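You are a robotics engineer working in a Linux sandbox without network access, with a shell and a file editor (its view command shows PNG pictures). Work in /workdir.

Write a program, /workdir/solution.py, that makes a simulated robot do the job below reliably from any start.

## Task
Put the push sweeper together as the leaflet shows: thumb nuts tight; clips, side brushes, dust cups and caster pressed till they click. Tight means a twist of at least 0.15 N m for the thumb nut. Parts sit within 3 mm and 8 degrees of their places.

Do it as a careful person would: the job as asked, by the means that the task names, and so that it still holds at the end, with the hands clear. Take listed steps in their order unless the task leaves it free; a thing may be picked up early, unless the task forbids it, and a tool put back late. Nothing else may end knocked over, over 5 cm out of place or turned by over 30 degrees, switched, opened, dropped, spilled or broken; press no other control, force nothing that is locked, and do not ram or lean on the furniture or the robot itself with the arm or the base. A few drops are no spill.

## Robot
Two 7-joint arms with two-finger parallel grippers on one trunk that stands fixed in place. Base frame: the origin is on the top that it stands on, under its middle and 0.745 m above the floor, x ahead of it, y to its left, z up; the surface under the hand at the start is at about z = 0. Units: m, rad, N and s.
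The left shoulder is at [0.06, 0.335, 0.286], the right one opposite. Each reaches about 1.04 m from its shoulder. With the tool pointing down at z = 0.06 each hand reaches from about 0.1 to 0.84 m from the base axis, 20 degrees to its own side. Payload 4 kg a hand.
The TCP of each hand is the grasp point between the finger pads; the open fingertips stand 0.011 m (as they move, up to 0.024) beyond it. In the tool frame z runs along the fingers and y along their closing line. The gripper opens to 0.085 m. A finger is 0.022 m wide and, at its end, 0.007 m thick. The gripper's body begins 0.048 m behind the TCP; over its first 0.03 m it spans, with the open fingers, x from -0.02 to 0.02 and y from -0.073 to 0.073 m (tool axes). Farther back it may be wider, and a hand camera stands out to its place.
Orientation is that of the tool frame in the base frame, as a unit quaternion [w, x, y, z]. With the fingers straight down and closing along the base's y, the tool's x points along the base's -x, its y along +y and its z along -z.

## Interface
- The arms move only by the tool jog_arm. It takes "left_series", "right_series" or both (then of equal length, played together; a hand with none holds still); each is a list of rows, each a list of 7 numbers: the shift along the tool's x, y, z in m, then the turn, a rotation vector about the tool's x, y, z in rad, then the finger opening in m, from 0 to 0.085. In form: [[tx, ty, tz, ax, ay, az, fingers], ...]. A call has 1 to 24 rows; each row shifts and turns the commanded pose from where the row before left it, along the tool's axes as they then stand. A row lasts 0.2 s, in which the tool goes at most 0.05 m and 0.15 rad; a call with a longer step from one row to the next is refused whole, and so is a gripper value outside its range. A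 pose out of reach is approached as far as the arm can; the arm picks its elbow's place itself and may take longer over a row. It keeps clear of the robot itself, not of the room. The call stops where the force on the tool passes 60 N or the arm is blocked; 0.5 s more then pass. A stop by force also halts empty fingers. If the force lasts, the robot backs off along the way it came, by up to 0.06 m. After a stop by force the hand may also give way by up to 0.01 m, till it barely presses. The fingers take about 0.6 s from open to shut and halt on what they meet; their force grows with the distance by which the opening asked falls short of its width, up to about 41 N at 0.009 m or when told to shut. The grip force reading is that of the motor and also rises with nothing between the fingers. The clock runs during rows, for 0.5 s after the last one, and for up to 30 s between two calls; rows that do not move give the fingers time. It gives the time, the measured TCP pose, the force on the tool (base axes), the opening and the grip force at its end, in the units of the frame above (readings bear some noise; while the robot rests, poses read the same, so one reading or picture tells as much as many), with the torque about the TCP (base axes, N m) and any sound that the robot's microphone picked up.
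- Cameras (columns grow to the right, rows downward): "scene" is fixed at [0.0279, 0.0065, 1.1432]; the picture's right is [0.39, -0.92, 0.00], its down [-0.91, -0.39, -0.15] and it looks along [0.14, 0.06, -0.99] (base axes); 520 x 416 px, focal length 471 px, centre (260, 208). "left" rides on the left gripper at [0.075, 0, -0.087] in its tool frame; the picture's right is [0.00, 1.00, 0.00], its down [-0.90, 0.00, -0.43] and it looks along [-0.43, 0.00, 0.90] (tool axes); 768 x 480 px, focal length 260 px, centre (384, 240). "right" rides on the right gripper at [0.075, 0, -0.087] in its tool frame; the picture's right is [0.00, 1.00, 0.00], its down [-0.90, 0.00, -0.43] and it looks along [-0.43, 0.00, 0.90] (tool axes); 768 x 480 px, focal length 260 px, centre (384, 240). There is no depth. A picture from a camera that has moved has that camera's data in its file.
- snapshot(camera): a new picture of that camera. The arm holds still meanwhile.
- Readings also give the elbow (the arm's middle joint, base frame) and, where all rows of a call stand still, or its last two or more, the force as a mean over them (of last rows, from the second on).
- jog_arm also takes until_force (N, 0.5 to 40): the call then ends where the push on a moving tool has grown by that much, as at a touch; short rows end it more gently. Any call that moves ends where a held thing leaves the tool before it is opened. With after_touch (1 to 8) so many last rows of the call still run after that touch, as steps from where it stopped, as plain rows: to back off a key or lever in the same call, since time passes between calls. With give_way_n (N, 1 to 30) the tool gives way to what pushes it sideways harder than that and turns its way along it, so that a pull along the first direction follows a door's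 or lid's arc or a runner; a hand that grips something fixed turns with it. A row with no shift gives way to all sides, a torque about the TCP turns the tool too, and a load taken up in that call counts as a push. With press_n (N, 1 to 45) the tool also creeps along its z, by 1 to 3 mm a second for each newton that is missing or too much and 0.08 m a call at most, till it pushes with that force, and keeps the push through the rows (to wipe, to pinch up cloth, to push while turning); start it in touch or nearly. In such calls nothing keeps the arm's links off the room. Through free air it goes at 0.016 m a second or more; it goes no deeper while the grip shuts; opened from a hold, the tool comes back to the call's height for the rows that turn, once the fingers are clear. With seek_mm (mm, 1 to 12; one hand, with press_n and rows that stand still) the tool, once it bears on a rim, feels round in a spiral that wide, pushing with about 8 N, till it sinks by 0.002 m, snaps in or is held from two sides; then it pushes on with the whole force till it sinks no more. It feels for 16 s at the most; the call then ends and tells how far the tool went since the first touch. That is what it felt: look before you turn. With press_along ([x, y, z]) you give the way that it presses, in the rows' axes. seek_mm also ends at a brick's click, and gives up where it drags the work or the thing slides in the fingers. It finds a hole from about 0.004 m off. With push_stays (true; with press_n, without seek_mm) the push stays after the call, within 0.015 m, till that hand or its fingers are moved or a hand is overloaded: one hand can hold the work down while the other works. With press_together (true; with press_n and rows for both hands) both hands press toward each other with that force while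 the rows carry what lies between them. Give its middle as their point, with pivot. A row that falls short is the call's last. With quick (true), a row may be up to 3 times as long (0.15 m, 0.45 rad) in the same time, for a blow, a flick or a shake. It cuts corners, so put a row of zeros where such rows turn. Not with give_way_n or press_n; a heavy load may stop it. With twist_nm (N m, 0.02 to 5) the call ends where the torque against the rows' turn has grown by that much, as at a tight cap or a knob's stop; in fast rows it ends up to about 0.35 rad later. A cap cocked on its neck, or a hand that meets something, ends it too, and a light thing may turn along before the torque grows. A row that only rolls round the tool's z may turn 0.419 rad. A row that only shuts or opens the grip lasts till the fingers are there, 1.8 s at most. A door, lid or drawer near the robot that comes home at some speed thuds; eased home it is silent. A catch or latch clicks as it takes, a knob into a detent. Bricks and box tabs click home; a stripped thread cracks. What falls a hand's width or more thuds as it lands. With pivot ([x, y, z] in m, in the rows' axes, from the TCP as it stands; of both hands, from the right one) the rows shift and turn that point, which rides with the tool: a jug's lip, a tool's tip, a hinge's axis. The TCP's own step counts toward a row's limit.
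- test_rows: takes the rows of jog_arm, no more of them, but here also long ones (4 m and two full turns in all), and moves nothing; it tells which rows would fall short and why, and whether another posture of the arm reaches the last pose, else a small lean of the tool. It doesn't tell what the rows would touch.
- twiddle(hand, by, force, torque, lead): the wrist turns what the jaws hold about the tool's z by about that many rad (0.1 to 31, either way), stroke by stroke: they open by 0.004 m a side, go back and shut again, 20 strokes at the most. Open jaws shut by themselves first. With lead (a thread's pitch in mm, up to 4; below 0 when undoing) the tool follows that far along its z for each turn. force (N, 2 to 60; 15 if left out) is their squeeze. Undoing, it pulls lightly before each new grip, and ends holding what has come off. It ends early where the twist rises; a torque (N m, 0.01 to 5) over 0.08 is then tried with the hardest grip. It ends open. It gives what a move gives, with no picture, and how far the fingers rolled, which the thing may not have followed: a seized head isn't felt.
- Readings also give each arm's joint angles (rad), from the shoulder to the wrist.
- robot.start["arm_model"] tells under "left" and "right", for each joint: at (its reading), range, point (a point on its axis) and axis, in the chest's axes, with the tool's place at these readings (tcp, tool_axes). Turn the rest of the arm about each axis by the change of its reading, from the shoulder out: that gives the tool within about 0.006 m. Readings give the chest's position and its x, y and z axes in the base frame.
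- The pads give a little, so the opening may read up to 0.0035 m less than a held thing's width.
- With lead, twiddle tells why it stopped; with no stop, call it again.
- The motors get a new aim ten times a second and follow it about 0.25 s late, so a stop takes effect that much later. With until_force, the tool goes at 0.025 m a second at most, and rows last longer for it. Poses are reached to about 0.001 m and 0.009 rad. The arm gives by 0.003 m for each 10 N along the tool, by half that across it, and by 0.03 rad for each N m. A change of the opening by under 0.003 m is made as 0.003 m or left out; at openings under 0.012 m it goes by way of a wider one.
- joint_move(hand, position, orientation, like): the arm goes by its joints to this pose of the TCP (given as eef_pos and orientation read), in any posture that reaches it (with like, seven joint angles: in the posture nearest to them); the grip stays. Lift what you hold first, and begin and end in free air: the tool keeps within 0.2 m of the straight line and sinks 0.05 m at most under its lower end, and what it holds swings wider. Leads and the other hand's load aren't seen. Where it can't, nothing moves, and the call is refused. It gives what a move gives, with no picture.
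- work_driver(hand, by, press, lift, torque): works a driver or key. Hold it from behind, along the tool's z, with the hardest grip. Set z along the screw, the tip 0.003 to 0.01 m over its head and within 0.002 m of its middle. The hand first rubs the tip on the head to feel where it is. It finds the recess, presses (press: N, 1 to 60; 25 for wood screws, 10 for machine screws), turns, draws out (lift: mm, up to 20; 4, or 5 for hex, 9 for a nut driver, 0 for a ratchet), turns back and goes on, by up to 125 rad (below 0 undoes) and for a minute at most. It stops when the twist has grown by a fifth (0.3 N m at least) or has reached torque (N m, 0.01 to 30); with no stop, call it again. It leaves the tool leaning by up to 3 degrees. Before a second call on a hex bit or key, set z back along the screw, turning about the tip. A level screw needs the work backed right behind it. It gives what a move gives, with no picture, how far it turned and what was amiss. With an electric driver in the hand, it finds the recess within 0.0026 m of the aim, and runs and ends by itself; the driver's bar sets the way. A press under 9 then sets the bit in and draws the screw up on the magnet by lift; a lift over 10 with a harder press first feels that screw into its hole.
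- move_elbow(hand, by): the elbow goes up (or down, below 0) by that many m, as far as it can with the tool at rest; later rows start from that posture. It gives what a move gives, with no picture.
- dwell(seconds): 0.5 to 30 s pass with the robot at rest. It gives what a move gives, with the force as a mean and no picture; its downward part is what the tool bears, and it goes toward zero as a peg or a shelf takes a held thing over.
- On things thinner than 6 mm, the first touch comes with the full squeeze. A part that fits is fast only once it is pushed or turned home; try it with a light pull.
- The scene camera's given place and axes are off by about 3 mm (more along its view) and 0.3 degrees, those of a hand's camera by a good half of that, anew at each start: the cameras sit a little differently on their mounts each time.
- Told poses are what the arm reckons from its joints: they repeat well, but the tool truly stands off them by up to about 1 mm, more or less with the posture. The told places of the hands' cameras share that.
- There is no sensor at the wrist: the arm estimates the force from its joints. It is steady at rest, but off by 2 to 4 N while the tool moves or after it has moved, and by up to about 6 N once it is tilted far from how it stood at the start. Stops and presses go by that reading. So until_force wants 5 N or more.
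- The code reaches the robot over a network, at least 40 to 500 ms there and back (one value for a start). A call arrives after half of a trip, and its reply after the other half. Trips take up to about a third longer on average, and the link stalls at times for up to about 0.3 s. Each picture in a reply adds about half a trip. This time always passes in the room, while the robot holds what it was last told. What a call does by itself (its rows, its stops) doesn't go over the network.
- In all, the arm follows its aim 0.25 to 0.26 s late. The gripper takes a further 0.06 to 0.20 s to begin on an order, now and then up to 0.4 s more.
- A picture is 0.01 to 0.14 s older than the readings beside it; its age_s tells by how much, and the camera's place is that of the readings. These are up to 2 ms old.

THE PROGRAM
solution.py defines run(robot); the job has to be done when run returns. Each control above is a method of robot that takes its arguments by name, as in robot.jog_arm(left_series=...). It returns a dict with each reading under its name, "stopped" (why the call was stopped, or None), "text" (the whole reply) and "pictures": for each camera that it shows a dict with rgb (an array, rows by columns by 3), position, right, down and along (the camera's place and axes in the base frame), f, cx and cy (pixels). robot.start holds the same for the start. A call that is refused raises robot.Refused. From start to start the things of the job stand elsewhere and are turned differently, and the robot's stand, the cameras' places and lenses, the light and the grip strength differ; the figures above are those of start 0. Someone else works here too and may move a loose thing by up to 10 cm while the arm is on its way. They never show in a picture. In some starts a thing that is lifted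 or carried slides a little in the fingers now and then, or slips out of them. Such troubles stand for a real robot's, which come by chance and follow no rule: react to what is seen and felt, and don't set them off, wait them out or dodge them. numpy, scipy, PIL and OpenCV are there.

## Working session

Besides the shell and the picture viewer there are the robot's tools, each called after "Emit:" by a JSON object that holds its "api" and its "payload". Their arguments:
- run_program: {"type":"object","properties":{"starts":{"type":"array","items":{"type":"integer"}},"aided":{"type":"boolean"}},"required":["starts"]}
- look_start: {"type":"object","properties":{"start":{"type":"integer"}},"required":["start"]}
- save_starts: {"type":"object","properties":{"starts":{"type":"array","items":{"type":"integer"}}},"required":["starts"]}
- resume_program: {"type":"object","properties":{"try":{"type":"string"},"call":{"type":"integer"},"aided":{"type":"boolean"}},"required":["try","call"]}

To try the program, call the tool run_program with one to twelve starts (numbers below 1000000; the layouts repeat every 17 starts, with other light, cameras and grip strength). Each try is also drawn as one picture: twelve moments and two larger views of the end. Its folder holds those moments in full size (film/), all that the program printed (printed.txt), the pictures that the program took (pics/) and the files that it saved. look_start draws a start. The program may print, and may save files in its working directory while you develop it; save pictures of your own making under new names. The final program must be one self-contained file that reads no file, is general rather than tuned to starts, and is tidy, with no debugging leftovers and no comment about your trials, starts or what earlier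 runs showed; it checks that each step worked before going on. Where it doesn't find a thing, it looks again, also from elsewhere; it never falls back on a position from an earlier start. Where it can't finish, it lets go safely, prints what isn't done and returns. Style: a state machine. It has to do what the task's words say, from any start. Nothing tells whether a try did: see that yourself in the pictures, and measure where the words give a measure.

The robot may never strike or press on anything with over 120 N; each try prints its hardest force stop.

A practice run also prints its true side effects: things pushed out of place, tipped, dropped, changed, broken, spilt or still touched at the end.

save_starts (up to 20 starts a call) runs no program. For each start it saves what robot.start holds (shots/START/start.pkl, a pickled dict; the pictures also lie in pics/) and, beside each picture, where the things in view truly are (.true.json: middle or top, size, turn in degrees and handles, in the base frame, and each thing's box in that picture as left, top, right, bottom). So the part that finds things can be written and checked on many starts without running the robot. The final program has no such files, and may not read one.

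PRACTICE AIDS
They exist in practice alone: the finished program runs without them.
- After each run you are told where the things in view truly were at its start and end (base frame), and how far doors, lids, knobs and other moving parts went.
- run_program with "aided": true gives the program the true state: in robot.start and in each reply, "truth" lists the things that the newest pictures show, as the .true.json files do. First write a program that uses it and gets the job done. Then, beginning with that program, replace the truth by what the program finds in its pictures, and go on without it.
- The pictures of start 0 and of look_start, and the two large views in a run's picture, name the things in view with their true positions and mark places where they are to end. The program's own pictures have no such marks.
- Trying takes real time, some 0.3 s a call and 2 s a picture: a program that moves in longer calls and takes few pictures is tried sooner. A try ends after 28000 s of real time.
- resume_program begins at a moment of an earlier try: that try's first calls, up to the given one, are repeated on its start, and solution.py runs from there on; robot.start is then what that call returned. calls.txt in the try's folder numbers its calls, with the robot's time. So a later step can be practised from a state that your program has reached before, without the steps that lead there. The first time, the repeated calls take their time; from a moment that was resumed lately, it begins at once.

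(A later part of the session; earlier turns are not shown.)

```bash
cd /workdir && cat src/d_robot.py src/e_views.py
```

```text
# ---------------------------------------------------------------- the robot's body

FULL_OPEN = 0.085
CAMERA = pose((0.075, 0, -0.0874), turn(EY * -0.4445) @ turn(EZ * math.pi / 2))
FOCAL, PICTURE_SIZE = 260.0, np.array([768, 480])
POLE = Thing(Shape([rod(50, 0, 90, sides=12), box(-110, 70, -34, 34, 86, 122),
                    prism(circle(22, sides=8), 100, 700, top=circle(22, -145, sides=8)),
                    box(-220, 20, -110, 110, 700, 950)]), np.eye(4))
HAND_BULK = Shape([box(-22, 22, -76, 76, -105, 26), box(-60, 100, -55, 55, -190, -80)])


def tip_reach(opening):
    """How far the fingertips stand beyond the TCP; they swing on links 57.5 mm long."""
    return math.sqrt(0.0575 ** 2 - (opening / 2 - 0.0057) ** 2) - 0.033


@lru_cache(maxsize=None)
def hand_shape(opening_mm):
    """The gripper as its camera sees it, in the tool's frame."""
    half, tip = opening_mm / 2, tip_reach(opening_mm * MM) / MM
    links = np.float32([(half + 1, tip - 38), (half + 15, tip - 37), (half + 32, tip - 46),
                        (70, -80), (70, -105), (5, -105), (5, -75)])
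    solids = [box(-17, 17, -32, 32, -105, -54), rod(39, -160, -100, sides=12)]
    for s in (1, -1):
        solids += [box(-11, 11, s * half, s * (half + 7.5), tip - 38, tip),
                   box(-9, 9, s * (half + 7), s * (half + 13), tip - 45, tip - 6.5),
                   prism(cv2.convexHull(links)[:, 0] * (s, 1), -19.5, 19.5, 0)]
    return Shape(solids)


@lru_cache(maxsize=None)
def hand_beads(opening_mm):
    """Balls (x, y, z, radius) that fill the gripper, in the tool's frame."""
    half, tip = opening_mm / 2, tip_reach(opening_mm * MM) / MM
    finger = [(x, half + y, tip - 0.5, 0.5) for x in (-10.5, -3.5, 3.5, 10.5) for y in (0.5, 7)]
    finger += [(x, half + 3.75, tip - z, 3.75) for x in (-7.5, 0, 7.5) for z in (4, 11, 18, 26)]
    finger += [(x, half + y, tip - z, r) for x in (-4.5, 4.5) for y, z, r in ((9, 10, 4), (11, 20, 7))]
    finger += [(0, half + 14, tip - 33, 12), (0, half + 17, tip - 48, 18), (0, 50, -62, 22), (0, 50, -88, 22)]
    body = [(0, 0, -72, 20), (0, 0, -95, 30), (0, 0, -122, 42), (-42, 0, -103, 28), (79, 10, -99, 23), (79, -10, -99, 23),
            (52, 22, -152, 36), (52, -22, -152, 36)]
    return np.vstack([finger, np.multiply(finger, (1, -1, 1, 1)), body]) * MM


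@lru_cache(maxsize=None)
def link_shape(length_mm, radius_mm):
    return Shape([rod(radius_mm, -0.8 * radius_mm, length_mm + 0.8 * radius_mm, sides=10)])


def link(start, end, radius_mm):
    return Thing(link_shape(round(norm(end - start) / 0.01) * 10, radius_mm), pose(start, aligning(EZ, end - start)))


class Chain:
    """One arm's kinematics, from the model that the robot gives."""

    # the joints between which balls are strung, the share of the way for each ball, their radius
    LIMBS = ((1, 3, (0.3, 0.47, 0.65, 0.82, 1), 0.066), (3, 5, (0.2, 0.4, 0.6, 0.8), 0.056),
             (5, 6, (0, 0.4, 0.75), 0.05))
    UPPER_BEADS, LIMB_BEADS = 5, 12

    def __init__(self, start, side):
        model, chest = start["arm_model"][side], np.array(start["chest position"])
        self.zero, self.limits = np.array(model["at"]), np.array(model["range"])
        self.points, self.axes = np.array(model["point"]) + chest, unit(np.array(model["axis"]))
        self.tool = pose(model["tcp"] + chest, Rotation.from_matrix(np.transpose(model["tool_axes"])).as_matrix())
        points, tools = self.forward(np.zeros((1, 7)))
        self.shoulder = np.r_[points[0, 0, :2], points[0, 1, 2]]
        self.upper, self.fore, self.hand = np.diff([*points[0, [1, 3, 5], 2], tools[0, 2, 3]])
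        turned = [self.forward(np.eye(7)[[k]] * 0.1)[1][0] @ inverse(tools[0]) for k in range(7)]
        self.senses = np.sign([turn_of(frame).sum() for frame in turned])

    def forward(self, postures):
        """The joints' places and the tool's frame for each row of joint angles."""
        axes, place = np.eye(3)[None], np.zeros((len(postures), 3))
        points = []
        for point, axis, angles in zip(self.points, self.axes, (postures - self.zero).T):
            points.append(axes @ point + place)
            axes = axes @ Rotation.from_rotvec(angles[:, None] * axis).as_matrix()
            place = points[-1] - axes @ point
        frames = np.tile(np.eye(4), (len(postures), 1, 1))
        frames[:, :3, :3], frames[:, :3, 3] = axes, place
        return np.stack(points, 1), frames @ self.tool

    def solve(self, tools):
        """Joint angles with the elbow straight up, and how far (rad) they are inside the joints' ranges."""
        wrist = tools[:, :3, 3] - self.hand * tools[:, :3, 2] - self.shoulder
        out, heading = norm(wrist[:, :2]), np.arctan2(wrist[:, 1], wrist[:, 0])
        bend = (out ** 2 + wrist[:, 2] ** 2 - self.upper ** 2 - self.fore ** 2) / (2 * self.upper * self.fore)
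        elbow = np.arccos(np.clip(bend, -1, 1))
        lift = np.arctan2(out, wrist[:, 2]) - np.arctan2(self.fore * np.sin(elbow),
                                                         self.upper + self.fore * np.cos(elbow))
        forearm = Rotation.from_euler("ZY", np.c_[heading, lift + elbow]).as_matrix()
        rest = forearm.transpose(0, 2, 1) @ tools[:, :3, :3] @ turn(EZ * math.pi)
        sign = np.where(rest[:, 0, 2] < 0, -1, 1)
        postures = np.c_[heading, lift, 0 * lift, elbow, np.arctan2(sign * rest[:, 1, 2], sign * rest[:, 0, 2]),
                         sign * np.arccos(np.clip(rest[:, 2, 2], -1, 1)),
                         np.arctan2(sign * rest[:, 2, 1], -sign * rest[:, 2, 0])] * self.senses
        slack = np.minimum(postures - self.limits[:, 0], self.limits[:, 1] - postures)
        slack[:, 3] = np.minimum(slack[:, 3], elbow - 0.25)
        slack[:, 6] -= 0.1
        return postures, np.minimum(slack.min(1), 3 * (out - 0.12))

    def beads(self, postures, opening):
        """The centres (posture, ball, xyz) and the radii of balls that fill the arm and its hand."""
        points, tools = self.forward(postures)
        hand = hand_beads(round(opening / MM))
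        centres = [points[:, [a]] + (points[:, [b]] - points[:, [a]]) * np.reshape(shares, (1, -1, 1))
                   for a, b, shares, _ in self.LIMBS]
        centres.append(hand[:, :3] @ tools[:, :3, :3].transpose(0, 2, 1) + tools[:, None, :3, 3])
        radii = [radius for _, _, shares, radius in self.LIMBS for _ in shares]
        return np.concatenate(centres, 1), np.r_[radii, hand[:, 3]]

    def column(self):
        return link(self.shoulder * (1, 1, 0), self.shoulder, 52)

    def raised_arm(self):
        return link(self.shoulder, self.shoulder + EZ * self.upper, 85)

    def limbs(self, posture):
        points = self.forward(posture[None])[0][0]
        return [link(points[1], points[3], 68), link(points[3], points[5], 60), link(points[5], points[6], 50)]


# ---------------------------------------------------------------- pictures, and fitting shapes to them

SWEEP_REACH = 30


class Viewpoint:
    """A hand camera's place, with the things that block its sight."""

    def __init__(self, frame, blockers):
        self.frame, self.blockers = frame, blockers
        self.focal, self.middle = FOCAL, PICTURE_SIZE / 2 - 0.5

    @property
    def eye(self):
        return self.frame[:3, 3]

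    def project(self, points):
        local = apply(inverse(self.frame), points)
        return local[..., :2] / np.maximum(local[..., 2:], 0.01) * self.focal + self.middle

    def on_level(self, pixels, level):
        """Where the rays through these pixels meet a level plane."""
        rays = np.insert((pixels - self.middle) / self.focal, 2, 1, -1) @ self.frame[:3, :3].T
        return self.eye + rays * (level - self.eye[2]) / np.minimum(rays[..., 2:], -0.05)

    def shows(self, points, others=(), grow=1.5 * MM):
        pixels = self.project(points)
        ahead = (points - self.eye) @ self.frame[:3, 2] > 0.02
        result = ahead & ((pixels > 3) & (pixels < PICTURE_SIZE - 4)).all(1)
        for things, margin in ((self.blockers, grow), (others, -0.1 * MM)):
            for thing in things:
                result[result] = ~thing.hides(self.eye, points[result], margin)
        return result


class View(Viewpoint):
    """A picture, with its colours taken relative to the grey of the table."""

    def __init__(self, picture, mount, blockers):
        axes = Rotation.from_matrix(np.c_[picture["right"], picture["down"], picture["along"]]).as_matrix()
        self.told = pose(picture["position"], axes)
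        super().__init__(self.told @ mount, blockers)
        self.focal, self.middle = picture["f"], np.array([picture["cx"], picture["cy"]]) - 0.5
        image = cv2.GaussianBlur(picture["rgb"].astype(np.float32), (0, 0), 0.6)
        self.image = image / self.grey_of(image)
        soft = np.log(cv2.GaussianBlur(self.image, (0, 0), 1) + 0.15)
        self.tint = soft[..., [0, 2]] - soft[..., [1]]
        self.bright = np.log(cv2.GaussianBlur(self.image.mean(2), (0, 0), 0.7) + 0.02)
        self.light = 0.4 + 0.6 * cv2.GaussianBlur(self.image.mean(2), (0, 0), 6)
        self.grain = np.median(norm(np.diff(self.image[:240], axis=1)))
        self.edge_maps = None

    @staticmethod
    def grey_of(image):
        pixels = cv2.resize(image, None, fx=0.125, fy=0.125, interpolation=cv2.INTER_AREA).reshape(-1, 3) + 1
        pixels = pixels[pixels.sum(1) > 0.5 * np.percentile(pixels.sum(1), 80)]
        grey = np.ones(3, np.float32)
        for spread in (0.35, 0.2, 0.12):
            tint = np.ptp(np.log(pixels / grey), axis=1)
            grey = np.median(pixels[tint <= max(spread, np.percentile(tint, 10))], 0)
        return grey

    def sample(self, layer, pixels):
        column, row = np.clip(np.round(pixels), 0, PICTURE_SIZE - 1).astype(int).T
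        return layer[row.T, column.T]

    def strength(self, slope, light):
        """0 for a change of colour that may be grain, up to 1 for a clear edge."""
        return np.clip((slope - 1.2 * self.grain) / (0.11 * light), 0, 1)

    def edges_across(self, pixels, normals, reach):
        """Steps along each pixel's normal, and at each step: the strength of an edge there and its finer offset."""
        steps = np.arange(-reach - 1, reach + 1.01, 0.5)
        profile = 0
        for aside in (-1, 0, 1):
            line = (pixels + aside * normals[:, ::-1] * (1, -1))[:, None] + normals[:, None] * steps[:, None]
            profile = profile + cv2.remap(self.image, line.astype(np.float32), None, cv2.INTER_LINEAR,
                                          borderMode=cv2.BORDER_REPLICATE) / 3
        slope = norm(profile[:, 2:] - profile[:, :-2])
        strength = self.strength(slope, self.sample(self.light, pixels)[:, None])[:, 1:-1]
        before, here, after = slope[:, :-2], slope[:, 1:-1], slope[:, 2:]
        finer = np.clip(0.25 * (before - after) / np.minimum(before - 2 * here + after, -1e-6), -0.5, 0.5)
        return steps[2:-2], strength * ((here > before) & (here >= after)), finer

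    def nearest_edges(self, pixels, normals, reach):
        """How far along its normal each pixel has to go to an edge, and that edge's strength."""
        steps, strength, finer = self.edges_across(pixels, normals, reach)
        best = np.arange(len(pixels)), np.argmax(strength * np.exp(-1.4 * (steps / reach) ** 2), 1)
        return steps[best[1]] + finer[best], strength[best]

    def edges_facing(self):
        """Maps of the edges' strength, one for each of eight directions of their normal."""
        if self.edge_maps is None:
            right, down = (cv2.Sobel(self.image, -1, *order, scale=1 / 8) for order in ((1, 0), (0, 1)))
            slopes = [norm(right * math.cos(a) + down * math.sin(a)) for a in np.arange(8) * math.pi / 8]
            maps = [self.strength(slopes[k] - slopes[k - 4], 2 * self.light) for k in range(8)]
            self.edge_maps = np.array([np.pad(cv2.GaussianBlur(np.float32(m), (0, 0), 0.7), SWEEP_REACH) for m in maps])
        return self.edge_maps


class Outline:
    """The points on a thing's edges that a view shows."""

    def __init__(self, view, thing, others=(), most=2500):
        self.view, shape = view, thing.shape
        facing = shape.in_sight(apply(inverse(thing.frame), view.eye))
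        facing = facing[::1 + len(facing) // most]
        chosen = facing[view.shows(apply(thing.frame, shape.points[facing]), others)]
        self.share = len(chosen) / max(len(facing), 1)
        self.points, self.steps = shape.points[chosen], shape.tangents[chosen] * shape.lengths[chosen, None]

    def __len__(self):
        return len(self.points)

    def drawn(self, frame):
        """Pixels, normals and the lengths of edge (px) that they stand for."""
        pixels = self.view.project(apply(frame, self.points))
        along = (self.view.project(apply(frame, self.points + 0.1 * self.steps)) - pixels) * 10
        return pixels, unit(along)[:, ::-1] * (1, -1), np.minimum(norm(along), 4)

    def rates(self, frame, normals, about):
        """How fast the points move along their normals (px), for shifts and for turns about a point."""
        points = apply(frame, self.points)
        local = apply(inverse(self.view.frame), points)
        pull = np.c_[normals, -np.sum(normals * local[:, :2], 1) / local[:, 2]] * self.view.focal / local[:, 2:]
        pull = pull @ self.view.frame[:3, :3].T
        return np.c_[pull, np.cross(points - about, pull)]

    def misfit(self, frame, reach, about):
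        """Gaps to the picture's edges (px), their weights and their rates."""
        pixels, normals, lengths = self.drawn(frame)
        gaps, strength = self.view.nearest_edges(pixels, normals, reach)
        return gaps, strength * lengths / 3, self.rates(frame, normals, about)

    def search(self, thing, spans, axes=np.eye(3)):
        """Tries a whole grid of small shifts and turns, within spans along and about these axes."""
        if len(self) < 8:
            return thing.frame
        basis = np.kron(np.eye(2), axes)
        pixels, normals, lengths = self.drawn(thing.frame)
        rates = self.rates(thing.frame, normals, thing.centre) @ basis
        counts = np.minimum(np.round(spans * np.sqrt(np.mean(rates ** 2, 0)) / 0.7), 10).astype(int)
        moves = np.stack(np.meshgrid(*[np.arange(-n, n + 1) / max(n, 1) for n in counts]), -1).reshape(-1, 6)
        some = slice(None, None, 1 + len(self) // 500)
        offsets = np.float32(rates[some] * spans) @ np.float32(moves.T)
        reach = int(min(np.abs(offsets).max(), 40)) + 2
        strength = np.float32(self.view.edges_across(pixels[some], normals[some], reach)[1])
        strength = cv2.GaussianBlur(strength, (9, 1), 1.8)
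        steps = np.clip(np.round(2 * (offsets + reach)).astype(np.int32), 0, 4 * reach)
        scores = lengths[some] @ np.take_along_axis(strength, steps, 1) * (1 - 0.04 * np.sum(moves ** 2, 1))
        return nudged(thing.frame, basis @ (moves[scores.argmax()] * spans), thing.centre)

    def slid(self, frame, shifts):
        """Roughly how well the outline lies on edges, for each of these shifts over the picture (whole px)."""
        maps, (pixels, normals, lengths) = self.view.edges_facing(), self.drawn(frame)
        strides = np.array([1, maps.shape[2]])
        facing = np.round(np.arctan2(normals[:, 1], normals[:, 0]) * 8 / math.pi).astype(int) % 8
        spots = (np.clip(np.round(pixels).astype(int), 0, PICTURE_SIZE - 1) + SWEEP_REACH) @ strides + facing * maps[0].size
        return np.float32(lengths / lengths.sum()) @ maps.take(spots[:, None] + np.clip(shifts, -SWEEP_REACH, SWEEP_REACH) @ strides)

    def agreement(self, frame):
        """The share of the outline that lies on edges of the picture."""
        if len(self) < 8:
            return 0.0
        pixels, normals, lengths = self.drawn(frame)
        gaps, strength = self.view.nearest_edges(pixels, normals, 2)
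        return float(lengths @ (strength * np.exp(-0.5 * (gaps / 0.8) ** 2)) / lengths.sum())


def robust_step(gaps, weights, rates, stiffness, so_far, scale):
    """The step that closes the gaps, disregarding odd ones, against springs that pull back to the first guess."""
    step = np.zeros(rates.shape[1])
    for _ in range(5):
        trust = weights / (1 + ((gaps - rates @ step) / scale) ** 2) ** 2
        step = np.linalg.solve(rates.T @ (rates * trust[:, None]) + np.diag(stiffness),
                               rates.T @ (trust * gaps) - stiffness * so_far)
    return step


def leeway(shifts_mm, turns_deg):
    return np.r_[np.multiply(shifts_mm, MM), np.multiply(turns_deg, DEG)] + 1e-7


ON_TABLE = leeway((20, 20, 0), (0, 0, 20))
UNCALIBRATED = leeway((20, 20, 4), (0.6, 0.6, 20))


def settle(outlines, thing, free, axes=np.eye(3), reaches=(4, 3, 2, 2)):
    """Moves a thing onto the edges in the views of its outlines, within a leeway along and about these axes."""
    frame, about = thing.frame, thing.centre
    basis, moved = np.kron(np.eye(2), axes), np.zeros(6)
    outlines = [outline for outline in outlines if len(outline) >= 8]
    for reach in reaches if outlines else ():
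        gaps, weights, rates = map(np.concatenate, zip(*(outline.misfit(frame, reach, about) for outline in outlines)))
        moved = moved + robust_step(gaps, weights, rates @ basis, free ** -2, moved, 0.3 * reach)
        frame = nudged(thing.frame, basis @ moved, about)
    return frame


def fit(view, thing, free=ON_TABLE, axes=np.eye(3), others=()):
    """A thing's frame, fitted to the picture, and how well it agrees with it."""
    outline = Outline(view, thing, others)
    frame = settle([outline], thing, free, axes)
    return frame, outline.agreement(frame)


def refit(view, thing, spans, free, axes=np.eye(3), others=()):
    """Like fit, for a thing that may be off by as much as the spans."""
    outline = Outline(view, thing, others)
    starts = thing, thing.at(outline.search(thing, spans, axes))
    frames = [settle([outline], start, free, axes, (3, 2, 2, 2)) for start in starts]
    return max(((frame, outline.agreement(frame)) for frame in frames), key=lambda result: result[1])


def sweep(view, thing, yaws, reach, others=()):
    """Turns a thing on the table and slides it over the picture by up to reach px; gives its best frame."""
    centre = thing.centre
    span = np.arange(-reach, reach + 1, 1 + reach // 10)
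    shifts = np.stack(np.meshgrid(span, span), -1).reshape(-1, 2)
    best, best_frame, outline, outline_yaw = -1, thing.frame, None, math.inf
    for yaw in yaws:
        frame = nudged(thing.frame, np.r_[0, 0, 0, 0, 0, yaw], centre)
        if abs(yaw - outline_yaw) > 20 * DEG:
            outline, outline_yaw = Outline(view, thing.at(frame), others, 300), yaw
        if len(outline) < 8:
            continue
        scores = outline.slid(frame, shifts)
        if scores.max() > best:
            best = scores.max()
            best_frame = shifted(frame, view.on_level(view.project(centre) + shifts[scores.argmax()], centre[2]) - centre)
    return best_frame


def calibrate(views, shell, mount):
    """Finds a camera's seat on its hand, from views of the shell that are turned differently."""
    about = shell.centre
    matrix = np.diag(np.r_[leeway((20, 20, 0.3), (0.15, 0.15, 10)), leeway((3, 3, 3), (0.4, 0.4, 0.4))] ** -2)
    vector, agreements = np.zeros(12), []
    for view in views:
        guess = sweep(view, shell, np.arange(-2, 2.1) * DEG, 9)
        frame, agreement = max((fit(view, shell.at(shifted(guess, (view.eye - about) * share)), UNCALIBRATED)
                                for share in (-0.015, 0, 0.015)), key=lambda result: result[1])
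        gaps, weights, rates = Outline(view, shell.at(frame)).misfit(frame, 2, about)
        weights = weights / (1 + (gaps / 0.6) ** 2) ** 2 * (agreement > 0.35)
        gaps = gaps + rates @ np.r_[shell.at(frame).centre - about, turn_of(frame @ inverse(shell.frame))]
        about_eye, axes = rates[:, 3:] + np.cross(about - view.eye, rates[:, :3]), view.frame[:3, :3]
        rates = np.c_[rates, -rates[:, :3] @ axes, -about_eye @ axes]
        matrix, vector = matrix + rates.T @ (rates * weights[:, None]), vector + rates.T @ (weights * gaps)
    step = np.linalg.solve(matrix, vector)
    frame, mount = nudged(shell.frame, step[:6], about), mount @ nudged(np.eye(4), step[6:], np.zeros(3))
    for view in views:
        view.frame = view.told @ mount
        agreements.append(Outline(view, shell.at(frame)).agreement(frame))
    return mount, flat_pose(*frame[:2, 3], yaw_of(frame)), min(agreements)


# ---------------------------------------------------------------- finding the shell and the leaflet

def table_grid(step):
    return np.mgrid[-0.4:0.9:step, -0.95:0.95:step, 0:1].reshape(3, -1).T, np.mgrid[-0.4:0.9:step, -0.95:0.95:step].shape[1:]


def find_shell(views):
    """The shell's frame and its agreement, from the teal that the views show on the table."""
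    step = 0.006
    cells, size = table_grid(step)
    cells[:, 2] = 0.012
    votes = np.zeros(len(cells), np.float32)
    for view in views:
        shown = np.flatnonzero(view.shows(cells))
        red, blue = view.sample(view.tint, view.project(cells[shown])).T
        votes[shown] += np.where((red < -0.25) & (blue > red + 0.15) & (blue < 0.15), 1, -1)
    votes = np.sign(votes).reshape(size)
    around = np.mgrid[-33:34, -33:34].reshape(2, -1).T * step
    best = -math.inf
    for yaw in np.arange(0, 180, 4) * DEG:
        beyond = (np.abs(around @ turn(EZ * yaw)[:2, :2]) - (0.095, 0.137)).max(1).reshape(67, 67)
        scores = cv2.filter2D(votes, -1, np.float32((beyond < 0) * 2.0 - (beyond < 0.025)))
        if scores.max() > best:
            best, guess = scores.max(), flat_pose(*cells[scores.argmax(), :2], yaw)
    view = max(views, key=lambda v: v.shows(apply(guess, SHELL.points[::20])).sum())
    trials = [sweep(view, Thing(SHELL, guess @ spun(EZ * flip)), np.arange(-6, 7, 1.5) * DEG, 9) for flip in (0, math.pi)]
    return max((fit(view, Thing(SHELL, frame)) for frame in trials), key=lambda result: result[1])


def find_leaflet(views, shell):
    """The leaflet's frame and how well its drawings are seen there; it stands somewhere beyond the shell."""
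    inked = [(s + ds, y + dy, 0) for s, y in LEAFLET_DRAWINGS for ds in (-8, 8) for dy in (-16, 0, 16)]
    blank = [(s, y, 0) for s in (9, 97, 169, 262, 290) for y in range(-200, 201, 40)]
    blank += [(s, y, 0) for s in (45, 133, 218) for y in (-250, -210, 210, 250)]
    spots = apply(LEAFLET_FACE, np.array(inked + blank) * MM)
    worth = np.r_[np.ones(len(inked)), np.full(len(blank), -len(inked) / len(blank))]
    colours = []
    for view in views:
        colourful = np.clip((norm(view.tint) - 0.1) / 0.1, 0, 1)
        pixels = np.mgrid[0:PICTURE_SIZE[1]:4, 0:PICTURE_SIZE[0]:4].reshape(2, -1)[::-1].T
        rays = np.insert((pixels - view.middle) / view.focal, 2, 1, 1)
        clear = view.shows(apply(view.frame, 0.25 * rays)).reshape(PICTURE_SIZE[::-1] // 4)
        clear = cv2.resize(clear.astype(np.float32), tuple(PICTURE_SIZE))
        colours.append((cv2.GaussianBlur(colourful, (0, 0), 2) - 0.4) * clear)

    def scores(places, yaw):
        points = places[:, None] + spots @ turn(EZ * yaw).T
        return sum(view.sample(colour, view.project(points)) for view, colour in zip(views, colours)) @ worth

    heading = math.atan2(*shell[1::-1, 3]) if shell[:2, 0] @ shell[:2, 3] < 0 else yaw_of(shell)
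    frame = flat_pose(*shell[:2, 3], heading) @ pose((0.27, 0, 0))
    for (depth, width, sway), step in (((0.15, 0.3, 36), 0.015), ((0.02, 0.02, 6), 0.004)):
        places = apply(frame, np.mgrid[-depth:depth:step, -width:width:step, 0:1].reshape(3, -1).T)
        yaws = yaw_of(frame) + np.linspace(-sway, sway, 13) * DEG
        table = np.array([scores(places, yaw) for yaw in yaws])
        k, j = np.unravel_index(table.argmax(), table.shape)
        frame = flat_pose(*places[j, :2], yaws[k])
    return frame, table.max() / len(inked)
```

```bash
cd /workdir && cat src/f_kinds.py src/g_finder.py
```

```text
# ---------------------------------------------------------------- the kinds of part

def both_sides(x, y, z):
    return [pose(np.array([x, side * y, z]) * MM) for side in (1, -1)]


def in_the_middle(x, z):
    return [pose(np.array([x, 0, z]) * MM)]


def spins_about(axis, degrees):
    return np.array([spun(axis * angle * DEG) for angle in degrees])


ROUND = spins_about(EZ, range(0, 360, 15))
END_FOR_END = spins_about(EZ, (0, 180))
ONE_WAY = spins_about(EZ, (0,))
ROLLING = np.vstack([spins_about(EY, range(0, 360, 10)) @ spin for spin in END_FOR_END])
UPRIGHT, OVERTURNED, ON_SIDE, ON_END = -EZ, EZ, EX, EY
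GEAR_DOWNS = (UPRIGHT, EX + 0.55 * EZ, OVERTURNED)
TILTS = (0, 10, -10, 20, -20, 30, -30, 45, -45)


@dataclass
class Grasps:
    """Frames of the tool in a part's frame, and the part's width between the pads in each."""
    frames: np.ndarray
    widths: np.ndarray

    def __add__(self, other):
        return Grasps(np.vstack([self.frames, other.frames]), np.r_[self.widths, other.widths])

    def __getitem__(self, rows):
        return Grasps(self.frames[rows], self.widths[rows])


def from_above(width, level, tilts=TILTS, spots=(0,), yaws=(90,)):
    """Grasps in which the pads reach down to a level (mm) and close along y, turned by a yaw."""
    frames = []
    for yaw, spot, tilt in itertools.product(yaws, spots, np.multiply(tilts, DEG)):
        aside = np.clip(15 * math.sin(tilt), -10, 10)
        touch = pose(np.array([spot, 0, level + abs(math.sin(tilt)) * (11 - abs(aside))]) * MM, turn(EY * tilt) @ DOWN)
        frames.append(spun(EZ * yaw * DEG) @ touch @ pose((aside * MM, 0, -tip_reach(width * MM))))
    return Grasps(np.array(frames), np.full(len(frames), width * MM))


def from_all_round(width, axes, points):
    """Grasps that close along one of the axes, with the ends of the pads on one of the points (mm)."""
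    frames = [pose(np.multiply(point, MM), aligning(EY, axis)) @ spin
              @ pose((aside * MM, 0, depth * MM - tip_reach(width * MM)))
              for axis, point, spin in itertools.product(axes, points, spins_about(EY, range(0, 360, 15)))
              for aside, depth in itertools.product((-7, -3.5, 0, 3.5, 7), (3.5, 7))]
    return Grasps(np.array(frames), np.full(len(frames), width * MM))


@dataclass(eq=False)
class Kind:
    """How a part looks, how it is held, and where and how it goes into the shell."""
    name: str
    shape: Shape
    places: list                # its frames in the finished shell
    entry: float                # how far above its place it first meets the shell
    tint: tuple                 # log of red and of blue over green
    shade: tuple                # the range of the log of its brightness over the table's
    period: float               # the turn about its z after which it looks the same
    spins: np.ndarray           # the turns of it that make no difference to its place
    downs: tuple                # the directions in its frame on which it can rest, from easy to awkward
    grasps: Grasps              # to fit it with
    pinches: Grasps             # to take it up with, however it lies
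    rights_itself: int = 0      # from how many degrees it falls back upright
    clicks: bool = False
    perch: float = None         # the height of its frame on the stand that it comes on
    stand: Shape = None
    painted: slice = field(default_factory=lambda: slice(None))     # the solids that have its colour
    doubt: float = None         # the score that other things reach as such a part
    rests: list = field(init=False)

    def __post_init__(self):
        self.doubt = self.doubt or (0.4 if self.is_grey else 0.3)
        facets = ConvexHull(self.shape.corners).equations
        self.rests = []
        for down in self.downs:
            *normal, offset = facets[np.argmax(facets[:, :3] @ unit(down))]
            self.rests.append(pose((0, 0, -offset), aligning(np.array(normal), -EZ)))

    @property
    def likenesses(self):
        """The turns about its z after which it looks the same."""
        return spins_about(EZ, np.arange(0, 359, self.period / DEG or 1))

    @property
    def is_grey(self):
        return norm(np.array(self.tint)) < 0.2


@dataclass(eq=False)
class Part(Thing):
    kind: Kind
    fitted: bool = False
    score: float = 0.0          # in the view that gave its frame
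    seen_from: float = math.inf
    evidence: float = 0.0       # gathered over all the views of it
    eyes: tuple = ()            # the places from which it has been seen
    studied: bool = False       # its frame comes from several views at once
    askew: bool = False         # it lies on other things, not in one of its rests

    @property
    def is_sure(self):
        return self.studied or self.evidence >= 0.38

    @property
    def trust(self):
        return (self.score - 0.3) / math.sqrt(max(self.seen_from, 0.3))

    @property
    def is_upright(self):
        return (self.frame @ self.kind.spins)[:, 2, 2].max() > 0.99 and not self.askew

    def overlaps(self, other):
        return min(self.distance(other.centre[None])[0], other.distance(self.centre[None])[0]) < 3 * MM or (
            norm(self.centre - other.centre) < 0.015)

    def offset_from(self, frame):
        """The shift of its middle from that in another frame, and the least turn that makes a difference."""
        turns = np.sum((self.frame @ self.kind.spins)[:, :3, :3] * frame[:3, :3], (1, 2))
        return norm(self.centre - apply(frame, self.shape.centre)), math.acos(min((turns.max() - 1) / 2, 1))

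    def move_to(self, frame):
        """Takes that one of the frame's likenesses which is nearest to its own."""
        frames = frame @ self.kind.likenesses
        self.frame = frames[np.sum(frames[:, :3, :3] * self.frame[:3, :3], (1, 2)).argmax()]

    @property
    def stand(self):
        """The stand on which it lies, if any."""
        if self.kind.perch and self.is_upright and abs(self.frame[2, 3] - self.kind.perch) < 2.5 * MM:
            return Thing(self.kind.stand, flat_pose(*self.frame[:2, 3], math.atan2(-self.frame[0, 1], self.frame[1, 1])))
        return None


def gear_kind(name, teeth, radius, x, y, tint, shade, shaft=None):
    return Kind(name, gear_shape(teeth, radius, shaft), both_sides(x, y, 11), 16 * MM, tint, shade, math.tau / teeth,
                ROUND, GEAR_DOWNS[:2 if shaft else 3], from_above(14, 10),
                from_all_round(14, [EX], [(0, 0, 16)]) + from_all_round(2 * radius + 6, [EX], [(0, 0, 4)]), 30)


SMALL_GEAR = gear_kind("small gear", 12, 9.8, 6, 90, (0.01, -0.02), (-0.45, 0.45))
MIDDLE_GEAR = gear_kind("middle gear", 14, 11.8, 28.4, 76, (0.19, -0.7), (-1, 0.3))
LARGE_GEAR = gear_kind("large gear", 20, 17.7, 61.1, 86.5, (-0.24, 0.43), (-1.2, 0.2), shaft=38)
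COMB = Kind(
    "comb", comb_shape(), in_the_middle(15.75, 4.2), 16 * MM, (-0.35, -0.34), (-1.4, 0), 180 * DEG,
    END_FOR_END, (UPRIGHT, ON_END, ON_SIDE), from_above(10, 6),
    from_all_round(10, [EX], [(0, 0, 18)]) + from_all_round(37, [EZ, -EZ], [(3, 0, 18.5)]))
ROLLER = Kind(
    "roller", roller_shape(), in_the_middle(-19, 31.1), 9 * MM, (0.23, 0.47), (-1, 0.2), 180 * DEG,
    ROLLING, (UPRIGHT,), from_above(43, -5, TILTS[:7], (-30, 30)),
    from_above(43, -5, TILTS, (-45, -15, 15, 45)), perch=0.033, stand=cradle_shape(85, 63, 75))
WHEEL = Kind(
    "wheel", wheel_shape(), both_sides(-19, 112.25, 31.1), 32 * MM, (0.01, 0.03), (-1.8, -0.45), 180 * DEG,
    ROLLING, (UPRIGHT, EY - 0.4 * EZ), from_above(14, 9, (0,), yaws=(0,)),
    from_above(14, 9, (0,), yaws=(0,)) + from_all_round(52, [EX], [(0, 0, 0)]),
    perch=0.033, stand=cradle_shape(28, 8.5, 15.5))
CLIP = Kind(
    "clip", clip_shape(), both_sides(-19, 85.5, 29), 8.2 * MM, (0.52, -0.48), (-0.9, 0.4), 180 * DEG,
    END_FOR_END, (UPRIGHT, ON_SIDE, ON_END, OVERTURNED), from_above(26.6, 5),
    from_all_round(26.6, [EX], [(0, 0, 10), (0, 10, 10), (0, -10, 10)]) + from_all_round(34, [EY], [(0, 0, 13.5)]),
    20, clicks=True, doubt=0.58)
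COVER = Kind(
    "cover", cover_shape(), in_the_middle(61.1, 31.5), 17.5 * MM, (0.01, -0.01), (0.15, 0.9), 180 * DEG,
    END_FOR_END, (UPRIGHT,), from_above(46, -2) + from_above(46, 1.5, (0, 10, -10)),
    from_above(46, 1.5, TILTS[:7], (-30, 0, 30)), perch=0.01, stand=Shape([box(-32, 32, -70, 70, 0, 3)]), doubt=0.5)
NUT = Kind(
    "thumb nut", nut_shape(), both_sides(61.1, 27, 37.5), 8.2 * MM, (0, 0.03), (-1.8, -0.3), 0,
    ROUND, (UPRIGHT, ON_SIDE), from_above(25.2, 3, (0,)), from_all_round(25.2, [EX], [(0, 0, 12)]), 20)
BRUSH = Kind(
    "side brush", brush_shape(), both_sides(61.1, 86.5, 39), 10 * MM, (0.83, -0.02), (-1.3, 0.2), 120 * DEG,
    ROUND, (UPRIGHT, OVERTURNED), from_above(27.8, 3, spots=(-7, 7)),
    from_all_round(27.8, [EX], [(0, 0, 4), (0, 0, 11)]), 90, clicks=True, painted=slice(1))
CASTER = Kind(
    "caster", caster_shape(), in_the_middle(-69, 30), 9 * MM, (0, 0.01), (-0.7, 0.15), 0,
    ROUND, (UPRIGHT, ON_SIDE), from_above(22, 3), from_all_round(22, [EX], [(0, 0, 14)]), 10, clicks=True)
CUP = Kind(
    "dust cup", cup_shape(), both_sides(-68.9, 64.45, 4.2), 16 * MM, (-0.05, 0.06), (-0.7, 0.5), 360 * DEG,
    ONE_WAY, (UPRIGHT, ON_END, -ON_END, OVERTURNED, ON_SIDE, -ON_SIDE),
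    from_above(40, 28.5, TILTS[:7], (-9, 9), (90, -90)),
    from_all_round(40, [EX, -EX], [(0, 0, 29), (0, 0, 5)]) + from_all_round(34, [EZ, -EZ], [(0, 0, 17)]),
    20, clicks=True)
KINDS = (SMALL_GEAR, MIDDLE_GEAR, LARGE_GEAR, COMB, ROLLER, WHEEL, CLIP, COVER, NUT, BRUSH, CASTER, CUP)


# ---------------------------------------------------------------- finding the parts

def disc(radius):
    return cv2.getStructuringElement(cv2.MORPH_ELLIPSE, (2 * radius + 1,) * 2)


def silhouette(view, thing, solids=slice(None)):
    """A window of the picture round a thing, and the pixels in it that these of its solids cover."""
    around = view.project(thing.corners)
    low = np.clip(around.min(0) - 9, 0, PICTURE_SIZE - 1).astype(int)
    high = np.clip(around.max(0) + 11, low + 1, PICTURE_SIZE).astype(int)
    mask = np.zeros((high - low)[::-1], np.uint8)
    for solid in thing.shape.solids[solids]:
        pixels = np.clip(np.round(view.project(apply(thing.frame, solid.corners))), -9999, 9999) - low
        cv2.fillConvexPoly(mask, cv2.convexHull(np.int32(pixels)), 1)
    return np.s_[low[1]:high[1], low[0]:high[0]], mask


def paint_of(view, kind, shade):
    """The pixels that have about the colour of such a part."""
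    colourful = norm(view.tint) > 0.19
    if not kind.is_grey:
        hue = np.arctan2(view.tint[..., 1], view.tint[..., 0])
        return colourful & (np.abs(hue - math.atan2(*kind.tint[::-1])) < 16 * DEG)
    return ~colourful & (shade > kind.shade[0]) & (shade < kind.shade[1])


def ends_match(view, caster):
    """1 if the caster's ball glints and its bore is dark, as far as they are in sight; less if not."""
    def brightness(points):
        return view.sample(view.bright, view.project(apply(caster.frame, points)))

    eye = apply(inverse(caster.frame), view.eye)
    ball = np.array([(*spot, z) for radius, z in ((6.5, 22), (4.5, 24.5), (2, 25.8)) for spot in circle(radius)]) * MM
    ball = ball[~caster.shape.hides(eye, ball, -MM)]
    bore, rim = (brightness(np.insert(circle(radius), 2, 0, 1) * MM) for radius in (2, 7.5))
    glint = np.ptp(brightness(ball)) if len(ball) > 20 else 1
    depth = np.median(rim) - bore.max() if unit(eye)[2] < -0.35 else 1
    return np.interp(glint, (0.15, 0.45), (0.75, 1)) * np.interp(depth, (0, 0.15), (0.75, 1))


def ways_to_lie(kind):
    """Each rest of a part, with the yaws that tell its looks apart."""
    for rest in [pose((0, 0, kind.perch or 0))] * bool(kind.perch) + kind.rests:
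        period = kind.period if abs(rest[2, 2]) > 0.99 else math.tau
        yield rest, np.arange(0, period + 1e-3, np.clip(2.5 * MM / kind.shape.radius, 2 * DEG, period / 4 + 1e-2))


class Finder:
    """Picks the parts that lie on the table out of one view: blobs of their colour give guesses, their edges decide."""

    def __init__(self, view, others, kinds=KINDS):
        self.view, self.others, self.kinds = view, others, kinds
        pixels = np.mgrid[2:PICTURE_SIZE[1]:4, 2:PICTURE_SIZE[0]:4].reshape(2, -1)[::-1].T
        ground = view.on_level(pixels, 0.005)
        near = norm(ground - view.eye) < min(0.75, 2.4 * view.eye[2])
        clear = (view.shows(ground, others, 3 * MM) & near).reshape(PICTURE_SIZE[::-1] // 4)
        self.clear = cv2.resize(np.uint8(clear), tuple(PICTURE_SIZE), interpolation=cv2.INTER_NEAREST) > 0
        self.free = self.clear.copy()
        coarse = np.uint8(np.clip(np.exp(view.bright[2::4, 2::4]) * 110, 1, 255))
        coarse[~clear] = (np.indices(clear.shape).sum(0) % 2 * 255)[~clear]
        table = cv2.medianBlur(coarse, 2 * int(0.02 * view.focal / view.eye[2]) + 1)
        self.shade = view.bright - np.log(np.clip(cv2.resize(table, tuple(PICTURE_SIZE)), 10, 128) / 110)
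        detail = cv2.GaussianBlur(self.shade, (0, 0), 0.8) - cv2.GaussianBlur(self.shade, (0, 0), 2.5)
        self.busy = np.abs(detail) > 0.035 + 0.5 * view.grain
        self.paints = {kind: paint_of(view, kind, self.shade) for kind in KINDS}
        grey, soft = norm(view.tint) <= 0.19, cv2.GaussianBlur(view.tint, (0, 0), 1.5)
        self.paints[CUP] = grey & (soft[..., 1] - soft[..., 0] > 0.06)
        self.paints[SMALL_GEAR] = self.paints[CASTER] = grey & (
            cv2.morphologyEx(np.uint8(self.busy), cv2.MORPH_CLOSE, disc(3)) > 0)

    def guesses(self, kind):
        """The middle of each blob that has about the size of such a part, and how far from it to search (px)."""
        paint = cv2.morphologyEx(np.uint8(self.paints[kind] & self.free), cv2.MORPH_OPEN, disc(1))
        _, _, stats, middles = cv2.connectedComponentsWithStats(paint)
        size = np.sort(np.ptp(np.vstack([solid.corners for solid in kind.shape.solids[kind.painted]]), axis=0))
        found = []
        for area, middle in zip(stats[1:, cv2.CC_STAT_AREA], middles[1:]):
            place = self.view.on_level(middle, 0.015)
            scale = self.view.focal / ((place - self.view.eye) @ self.view.frame[:3, 2])
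            if 0.3 * size[0] * size[2] < area / scale ** 2 < 3.5 * size[1] * size[2]:
                found.append((area / scale ** 2, middle, int(np.clip(0.3 * size[2] * scale, 6, SWEEP_REACH))))
        return [guess[1:] for guess in sorted(found, key=lambda guess: -guess[0])[:10]]

    def judged(self, part):
        """The part, fitted to the picture and given a score from 0 to 1."""
        view, kind = self.view, part.kind
        outline = Outline(view, part, self.others, 400)
        frame = settle([outline], part, ON_TABLE, reaches=(3, 2, 2))
        if part.shape.radius > 0.048 and len(outline) >= 8 and abs(frame[2, 1]) < 0.3:
            slid = [frame @ pose(EY * by) for by in np.arange(-0.4, 0.4, 0.0125) * part.shape.radius]
            part = part.at(max(slid, key=outline.agreement))
            outline = Outline(view, part, self.others, 400)
            frame = settle([outline], part, ON_TABLE, reaches=(3, 2, 2))
        part = Part(kind.shape, frame, kind, seen_from=float(norm(part.centre - view.eye)))
        window, whole = silhouette(view, part)
        inside = (cv2.erode(silhouette(view, part, kind.painted)[1], disc(1)) > 0) & self.clear[window]
        ring = (cv2.dilate(whole, disc(8)) > cv2.dilate(whole, disc(4))) & self.free[window]
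        if inside.sum() < 30 or ring.sum() < 30 or outline.share < 0.7:
            return part
        shade, tint = np.median(self.shade[window][inside]), np.median(view.tint[window][inside], 0)
        paint = self.paints[kind][window]
        crowding = (self.busy[window] | paint if kind.is_grey and kind is not CUP else paint)[ring].mean()
        part.score = outline.agreement(frame) * (1 - max(0, crowding - 0.15) * (0.5 if kind.perch else 1))
        part.score *= np.clip(1 + 4 * min(shade - kind.shade[0], kind.shade[1] - shade), 0, 1)
        if kind.is_grey:
            part.score *= np.clip(2 - norm(tint - kind.tint) / 0.07, 0, 1)
        else:
            part.score *= min(1, paint[inside].mean() / 0.75, norm(tint) / norm(np.array(kind.tint)) / 0.6)
        if kind in (ROLLER, WHEEL) and part.is_upright:
            red, blue = view.tint[window][ring].T
            on_wood = np.mean((red > 0.05) & (blue < -0.1)) > 0.08
            part.score *= 1 if on_wood == bool(part.stand) else 0.75
        part.score *= ends_match(view, part) if kind is CASTER else 1
        return part

    def best_at(self, kind, middle, reach):
        """The way in which such a part lies at this pixel, if it does."""
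        best = None
        for order, (rest, yaws) in enumerate(ways_to_lie(kind)):
            part = Part(kind.shape, rest, kind)
            part.frame = shifted(rest, self.view.on_level(middle, part.centre[2]) - part.centre)
            part = max((self.judged(part.at(sweep(self.view, part, some, reach, self.others)))
                        for some in np.array_split(yaws, 2 if yaws[-1] > 5 else 1)), key=lambda p: p.score)
            part.score *= 0.96 if order and kind is not CASTER else 1
            if best is None or part.score > best.score:
                best = part
            if (order or not kind.perch) and (best.score > 0.85 or best.score < 0.12 and kind.is_grey):
                break
        return best

    def misses(self, part):
        """Whether the part is not there, although the view shows its spot plainly."""
        view = self.view
        if part.askew or norm(part.centre - view.eye) > np.clip(part.seen_from, 0.35, 0.5):
            return False
        plain = view.shows(part.corners[::5], self.others).mean() > 0.9 and view.sample(self.clear, view.project(part.centre))
        return plain and self.judged(part).score < part.kind.doubt - (0.2 if part.is_sure else 0.05)

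    def parts(self, known=()):
        """All the parts that the view shows; those that are known are also tried where they lay."""
        known = [part for part in known if not part.askew and self.view.shows(part.centre[None], self.others)[0]]
        found, candidates = [], []

        def accept(least):
            for part in sorted(candidates, key=lambda p: -p.score):
                window, whole = silhouette(self.view, part)
                if part.score > least and self.free[window][(whole > 0) & self.clear[window]].mean() > 0.5:
                    found.append(part)
                    self.free[window][cv2.dilate(whole, disc(3)) > 0] = False

        for kinds in ([k for k in KINDS if not k.is_grey], (COVER, CUP), (WHEEL,), (NUT, SMALL_GEAR, CASTER)):
            candidates += [self.judged(part) for part in known if part.kind in kinds]
            candidates += [self.best_at(kind, *guess) for kind in kinds if kind in self.kinds
                           for guess in self.guesses(kind)]
            accept(0.6 if kinds[0].is_grey else 0.45)
        accept(0.4)
        return found


def lattice(half, step):
    """Offsets within half a box's size."""
    return np.stack(np.meshgrid(*[np.arange(-(h // step), h // step + 0.5) * step for h in half]), -1).reshape(-1, 3)


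class Locator:
    """Finds one part in several views at once, where one view can't tell how it lies."""

    UNKNOWN = 0.3

    def __init__(self, kind, views, others):
        self.kind, self.views, self.others = kind, views, others
        self.paints = [self.paint_in(view) for view in views]
        self.chance = np.random.default_rng(0)
        body = Shape(kind.shape.solids[kind.painted])
        flesh = self.chance.uniform(body.low, body.high, (3000, 3))
        flesh = flesh[(body.distance(flesh) < -0.7 * MM)]
        self.flesh = flesh[:600][np.argsort(-norm(flesh[:600] - body.centre))[:400:5]]

    def paint_in(self, view):
        """1 where the picture has the part's colour and nothing known has it, 0 where it has another."""
        kind, lighter = self.kind, view.bright + np.where(view.bright < -0.4, 0.4, 0) * (self.kind.shade[1] > 0)
        paint = np.float32(paint_of(view, kind, lighter))
        alike = [part for part in self.others if isinstance(part, Part) and (
            part.kind is kind or part.kind.is_grey and kind.is_grey
            and min(kind.shade[1], part.kind.shade[1]) > max(kind.shade[0], part.kind.shade[0]))]
        telling = np.full(paint.shape, not (kind.is_grey and kind.shade[0] < 0 < kind.shade[1]))
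        for thing in self.others:
            window, mask = silhouette(view, thing)
            telling[window] |= mask > 0
        for thing in alike:
            window, mask = silhouette(view, thing)
            telling[window] &= cv2.dilate(mask, disc(2)) == 0
        paint[~telling] *= self.UNKNOWN
        window, mask = silhouette(view, view.blockers[0])
        paint[window][cv2.dilate(mask, disc(3)) > 0] = self.UNKNOWN
        return paint

    def votes(self, points, paints):
        return np.mean([view.sample(paint, view.project(points)) for view, paint in zip(self.views, paints)], 0)

    def outlines(self, part, most):
        return [outline for outline in (Outline(view, part, self.others, most) for view in self.views) if len(outline) >= 8]

    def slid(self, frame, offsets):
        """The frame, moved by the offset that brings its outlines nearest to edges, with a rough score."""
        part = Thing(self.kind.shape, frame)
        scores, shares = np.zeros(len(offsets)), 0.5
        for outline in self.outlines(part, 160):
            shifts = outline.view.project(part.centre + offsets) - outline.view.project(part.centre)
            scores, shares = scores + outline.share * outline.slid(frame, np.round(shifts).astype(int)), shares + outline.share
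        return scores.max() / shares, shifted(frame, offsets[scores.argmax()])

    def judged(self, frame, free):
        """The part, fitted to all the views from this frame and given a score from 0 to 1."""
        kind = self.kind
        part = Part(kind.shape, frame, kind, studied=True)
        part.frame = settle(self.outlines(part, 250), part, free, reaches=(5, 4, 3))
        if 0 < kind.period < math.pi:
            spins = spins_about(EZ, np.linspace(0, kind.period / DEG, 30 if kind is BRUSH else 5, endpoint=False))
            part.frame = max((self.slid(part.frame @ spin, np.zeros((1, 3))) for spin in spins), key=lambda s: s[0])[1]
        part.frame = settle(self.outlines(part, 400), part, free, reaches=(3, 2, 2))
        outlines, flesh = self.outlines(part, 400), apply(part.frame, self.flesh)
        shares = np.array([outline.share for outline in outlines])
        if shares.sum() > 1:
            agreements = [outline.agreement(part.frame) * (ends_match(outline.view, part) if kind is CASTER else 1)
                          for outline in outlines]
            paint = np.concatenate([view.sample(paint, view.project(flesh[view.shows(flesh, self.others)]))
                                    for view, paint in zip(self.views, self.paints)] + [[0]])
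            sunk = -min([thing.distance(flesh).min() for thing in self.others] + [part.corners[:, 2].min()])
            part.score = shares @ agreements / shares.sum() * min(1, np.mean(paint > 0) / 0.75)
            part.score *= np.interp(sunk, (1.5 * MM, 5 * MM), (1, 0.5))
            part.seen_from = min(norm(view.eye - part.centre) for view in self.views)
        return part

    def best_of(self, frames, offsets, free, count):
        trials = sorted((self.slid(frame, offsets) for frame in frames), key=lambda trial: -trial[0])[:count]
        return max((self.judged(frame, free) for _, frame in trials), key=lambda part: part.score)

    def at_rest(self, near):
        """The part in one of its rests on the table, close to a point."""
        frames = [flat_pose(0, 0, yaw) @ rest for rest, yaws in ways_to_lie(self.kind) for yaw in yaws]
        frames = [shifted(frame, (near - apply(frame, self.kind.shape.centre)) * (1, 1, 0)) for frame in frames]
        return self.best_of(frames, lattice((0.0125, 0.0125, 0), MM), leeway((5, 5, 0.7), (0.5, 0.5, 10)), 10)

    def askew(self, cells):
        """The part in any pose, where its colour shows among these points."""
        votes, found = self.votes(cells, [cv2.GaussianBlur(paint, (0, 0), 4) for paint in self.paints]), []
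        while not found or len(found) < 3 and votes.max() > 0.4 and max(part.score for part in found) < 0.6:
            peak = cells[votes.argmax()]
            votes[norm(cells - peak) < 0.025] = 0
            found.append(self.best_of(self.filling(peak), lattice((0.0045,) * 3, 1.5 * MM), leeway((5,) * 3, (15,) * 3), 20))
        part = max(found, key=lambda part: part.score)
        part.askew = True
        return part

    def filling(self, point):
        """Various frames in which the part holds this point and is covered by its colour in all the views."""
        paints, draw = [cv2.GaussianBlur(paint, (0, 0), 1.5) for paint in self.paints], self.chance
        flesh = self.flesh - self.kind.shape.centre

        def merit(axes, centres):
            points = flesh @ axes.transpose(0, 2, 1) + centres[:, None]
            return self.votes(points, paints).mean(1) + 30 * np.minimum(points[..., 2].min(1), 0)

        axes = Rotation.from_quat(draw.normal(size=(4000, 4))).as_matrix()
        centres = point - np.einsum("nij,nj->ni", axes, draw.choice(flesh, len(axes))) * draw.uniform(size=(len(axes), 1))
        merits = merit(axes, centres)
        axes, centres, merits = (array[np.argsort(-merits)[:300]] for array in (axes, centres, merits))
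        for scale in np.geomspace(4 * MM, 0.7 * MM, 40):
            turns = Rotation.from_rotvec(draw.normal(0, 0.6 * scale / self.kind.shape.radius, centres.shape))
            trial = turns.as_matrix() @ axes, centres + draw.normal(0, 0.6 * scale, centres.shape)
            new = merit(*trial)
            better = new > merits
            axes[better], centres[better], merits[better] = trial[0][better], trial[1][better], new[better]
        frames, symmetry = [], self.kind.spins[:, :3, :3]
        for k in np.argsort(-merits):
            if len(frames) < 60 and all(np.sum((f[:3, :3] @ symmetry) * axes[k], (1, 2)).max() < 2.93 for f in frames):
                frames.append(pose(centres[k] - axes[k] @ self.kind.shape.centre, axes[k]))
        return frames
```

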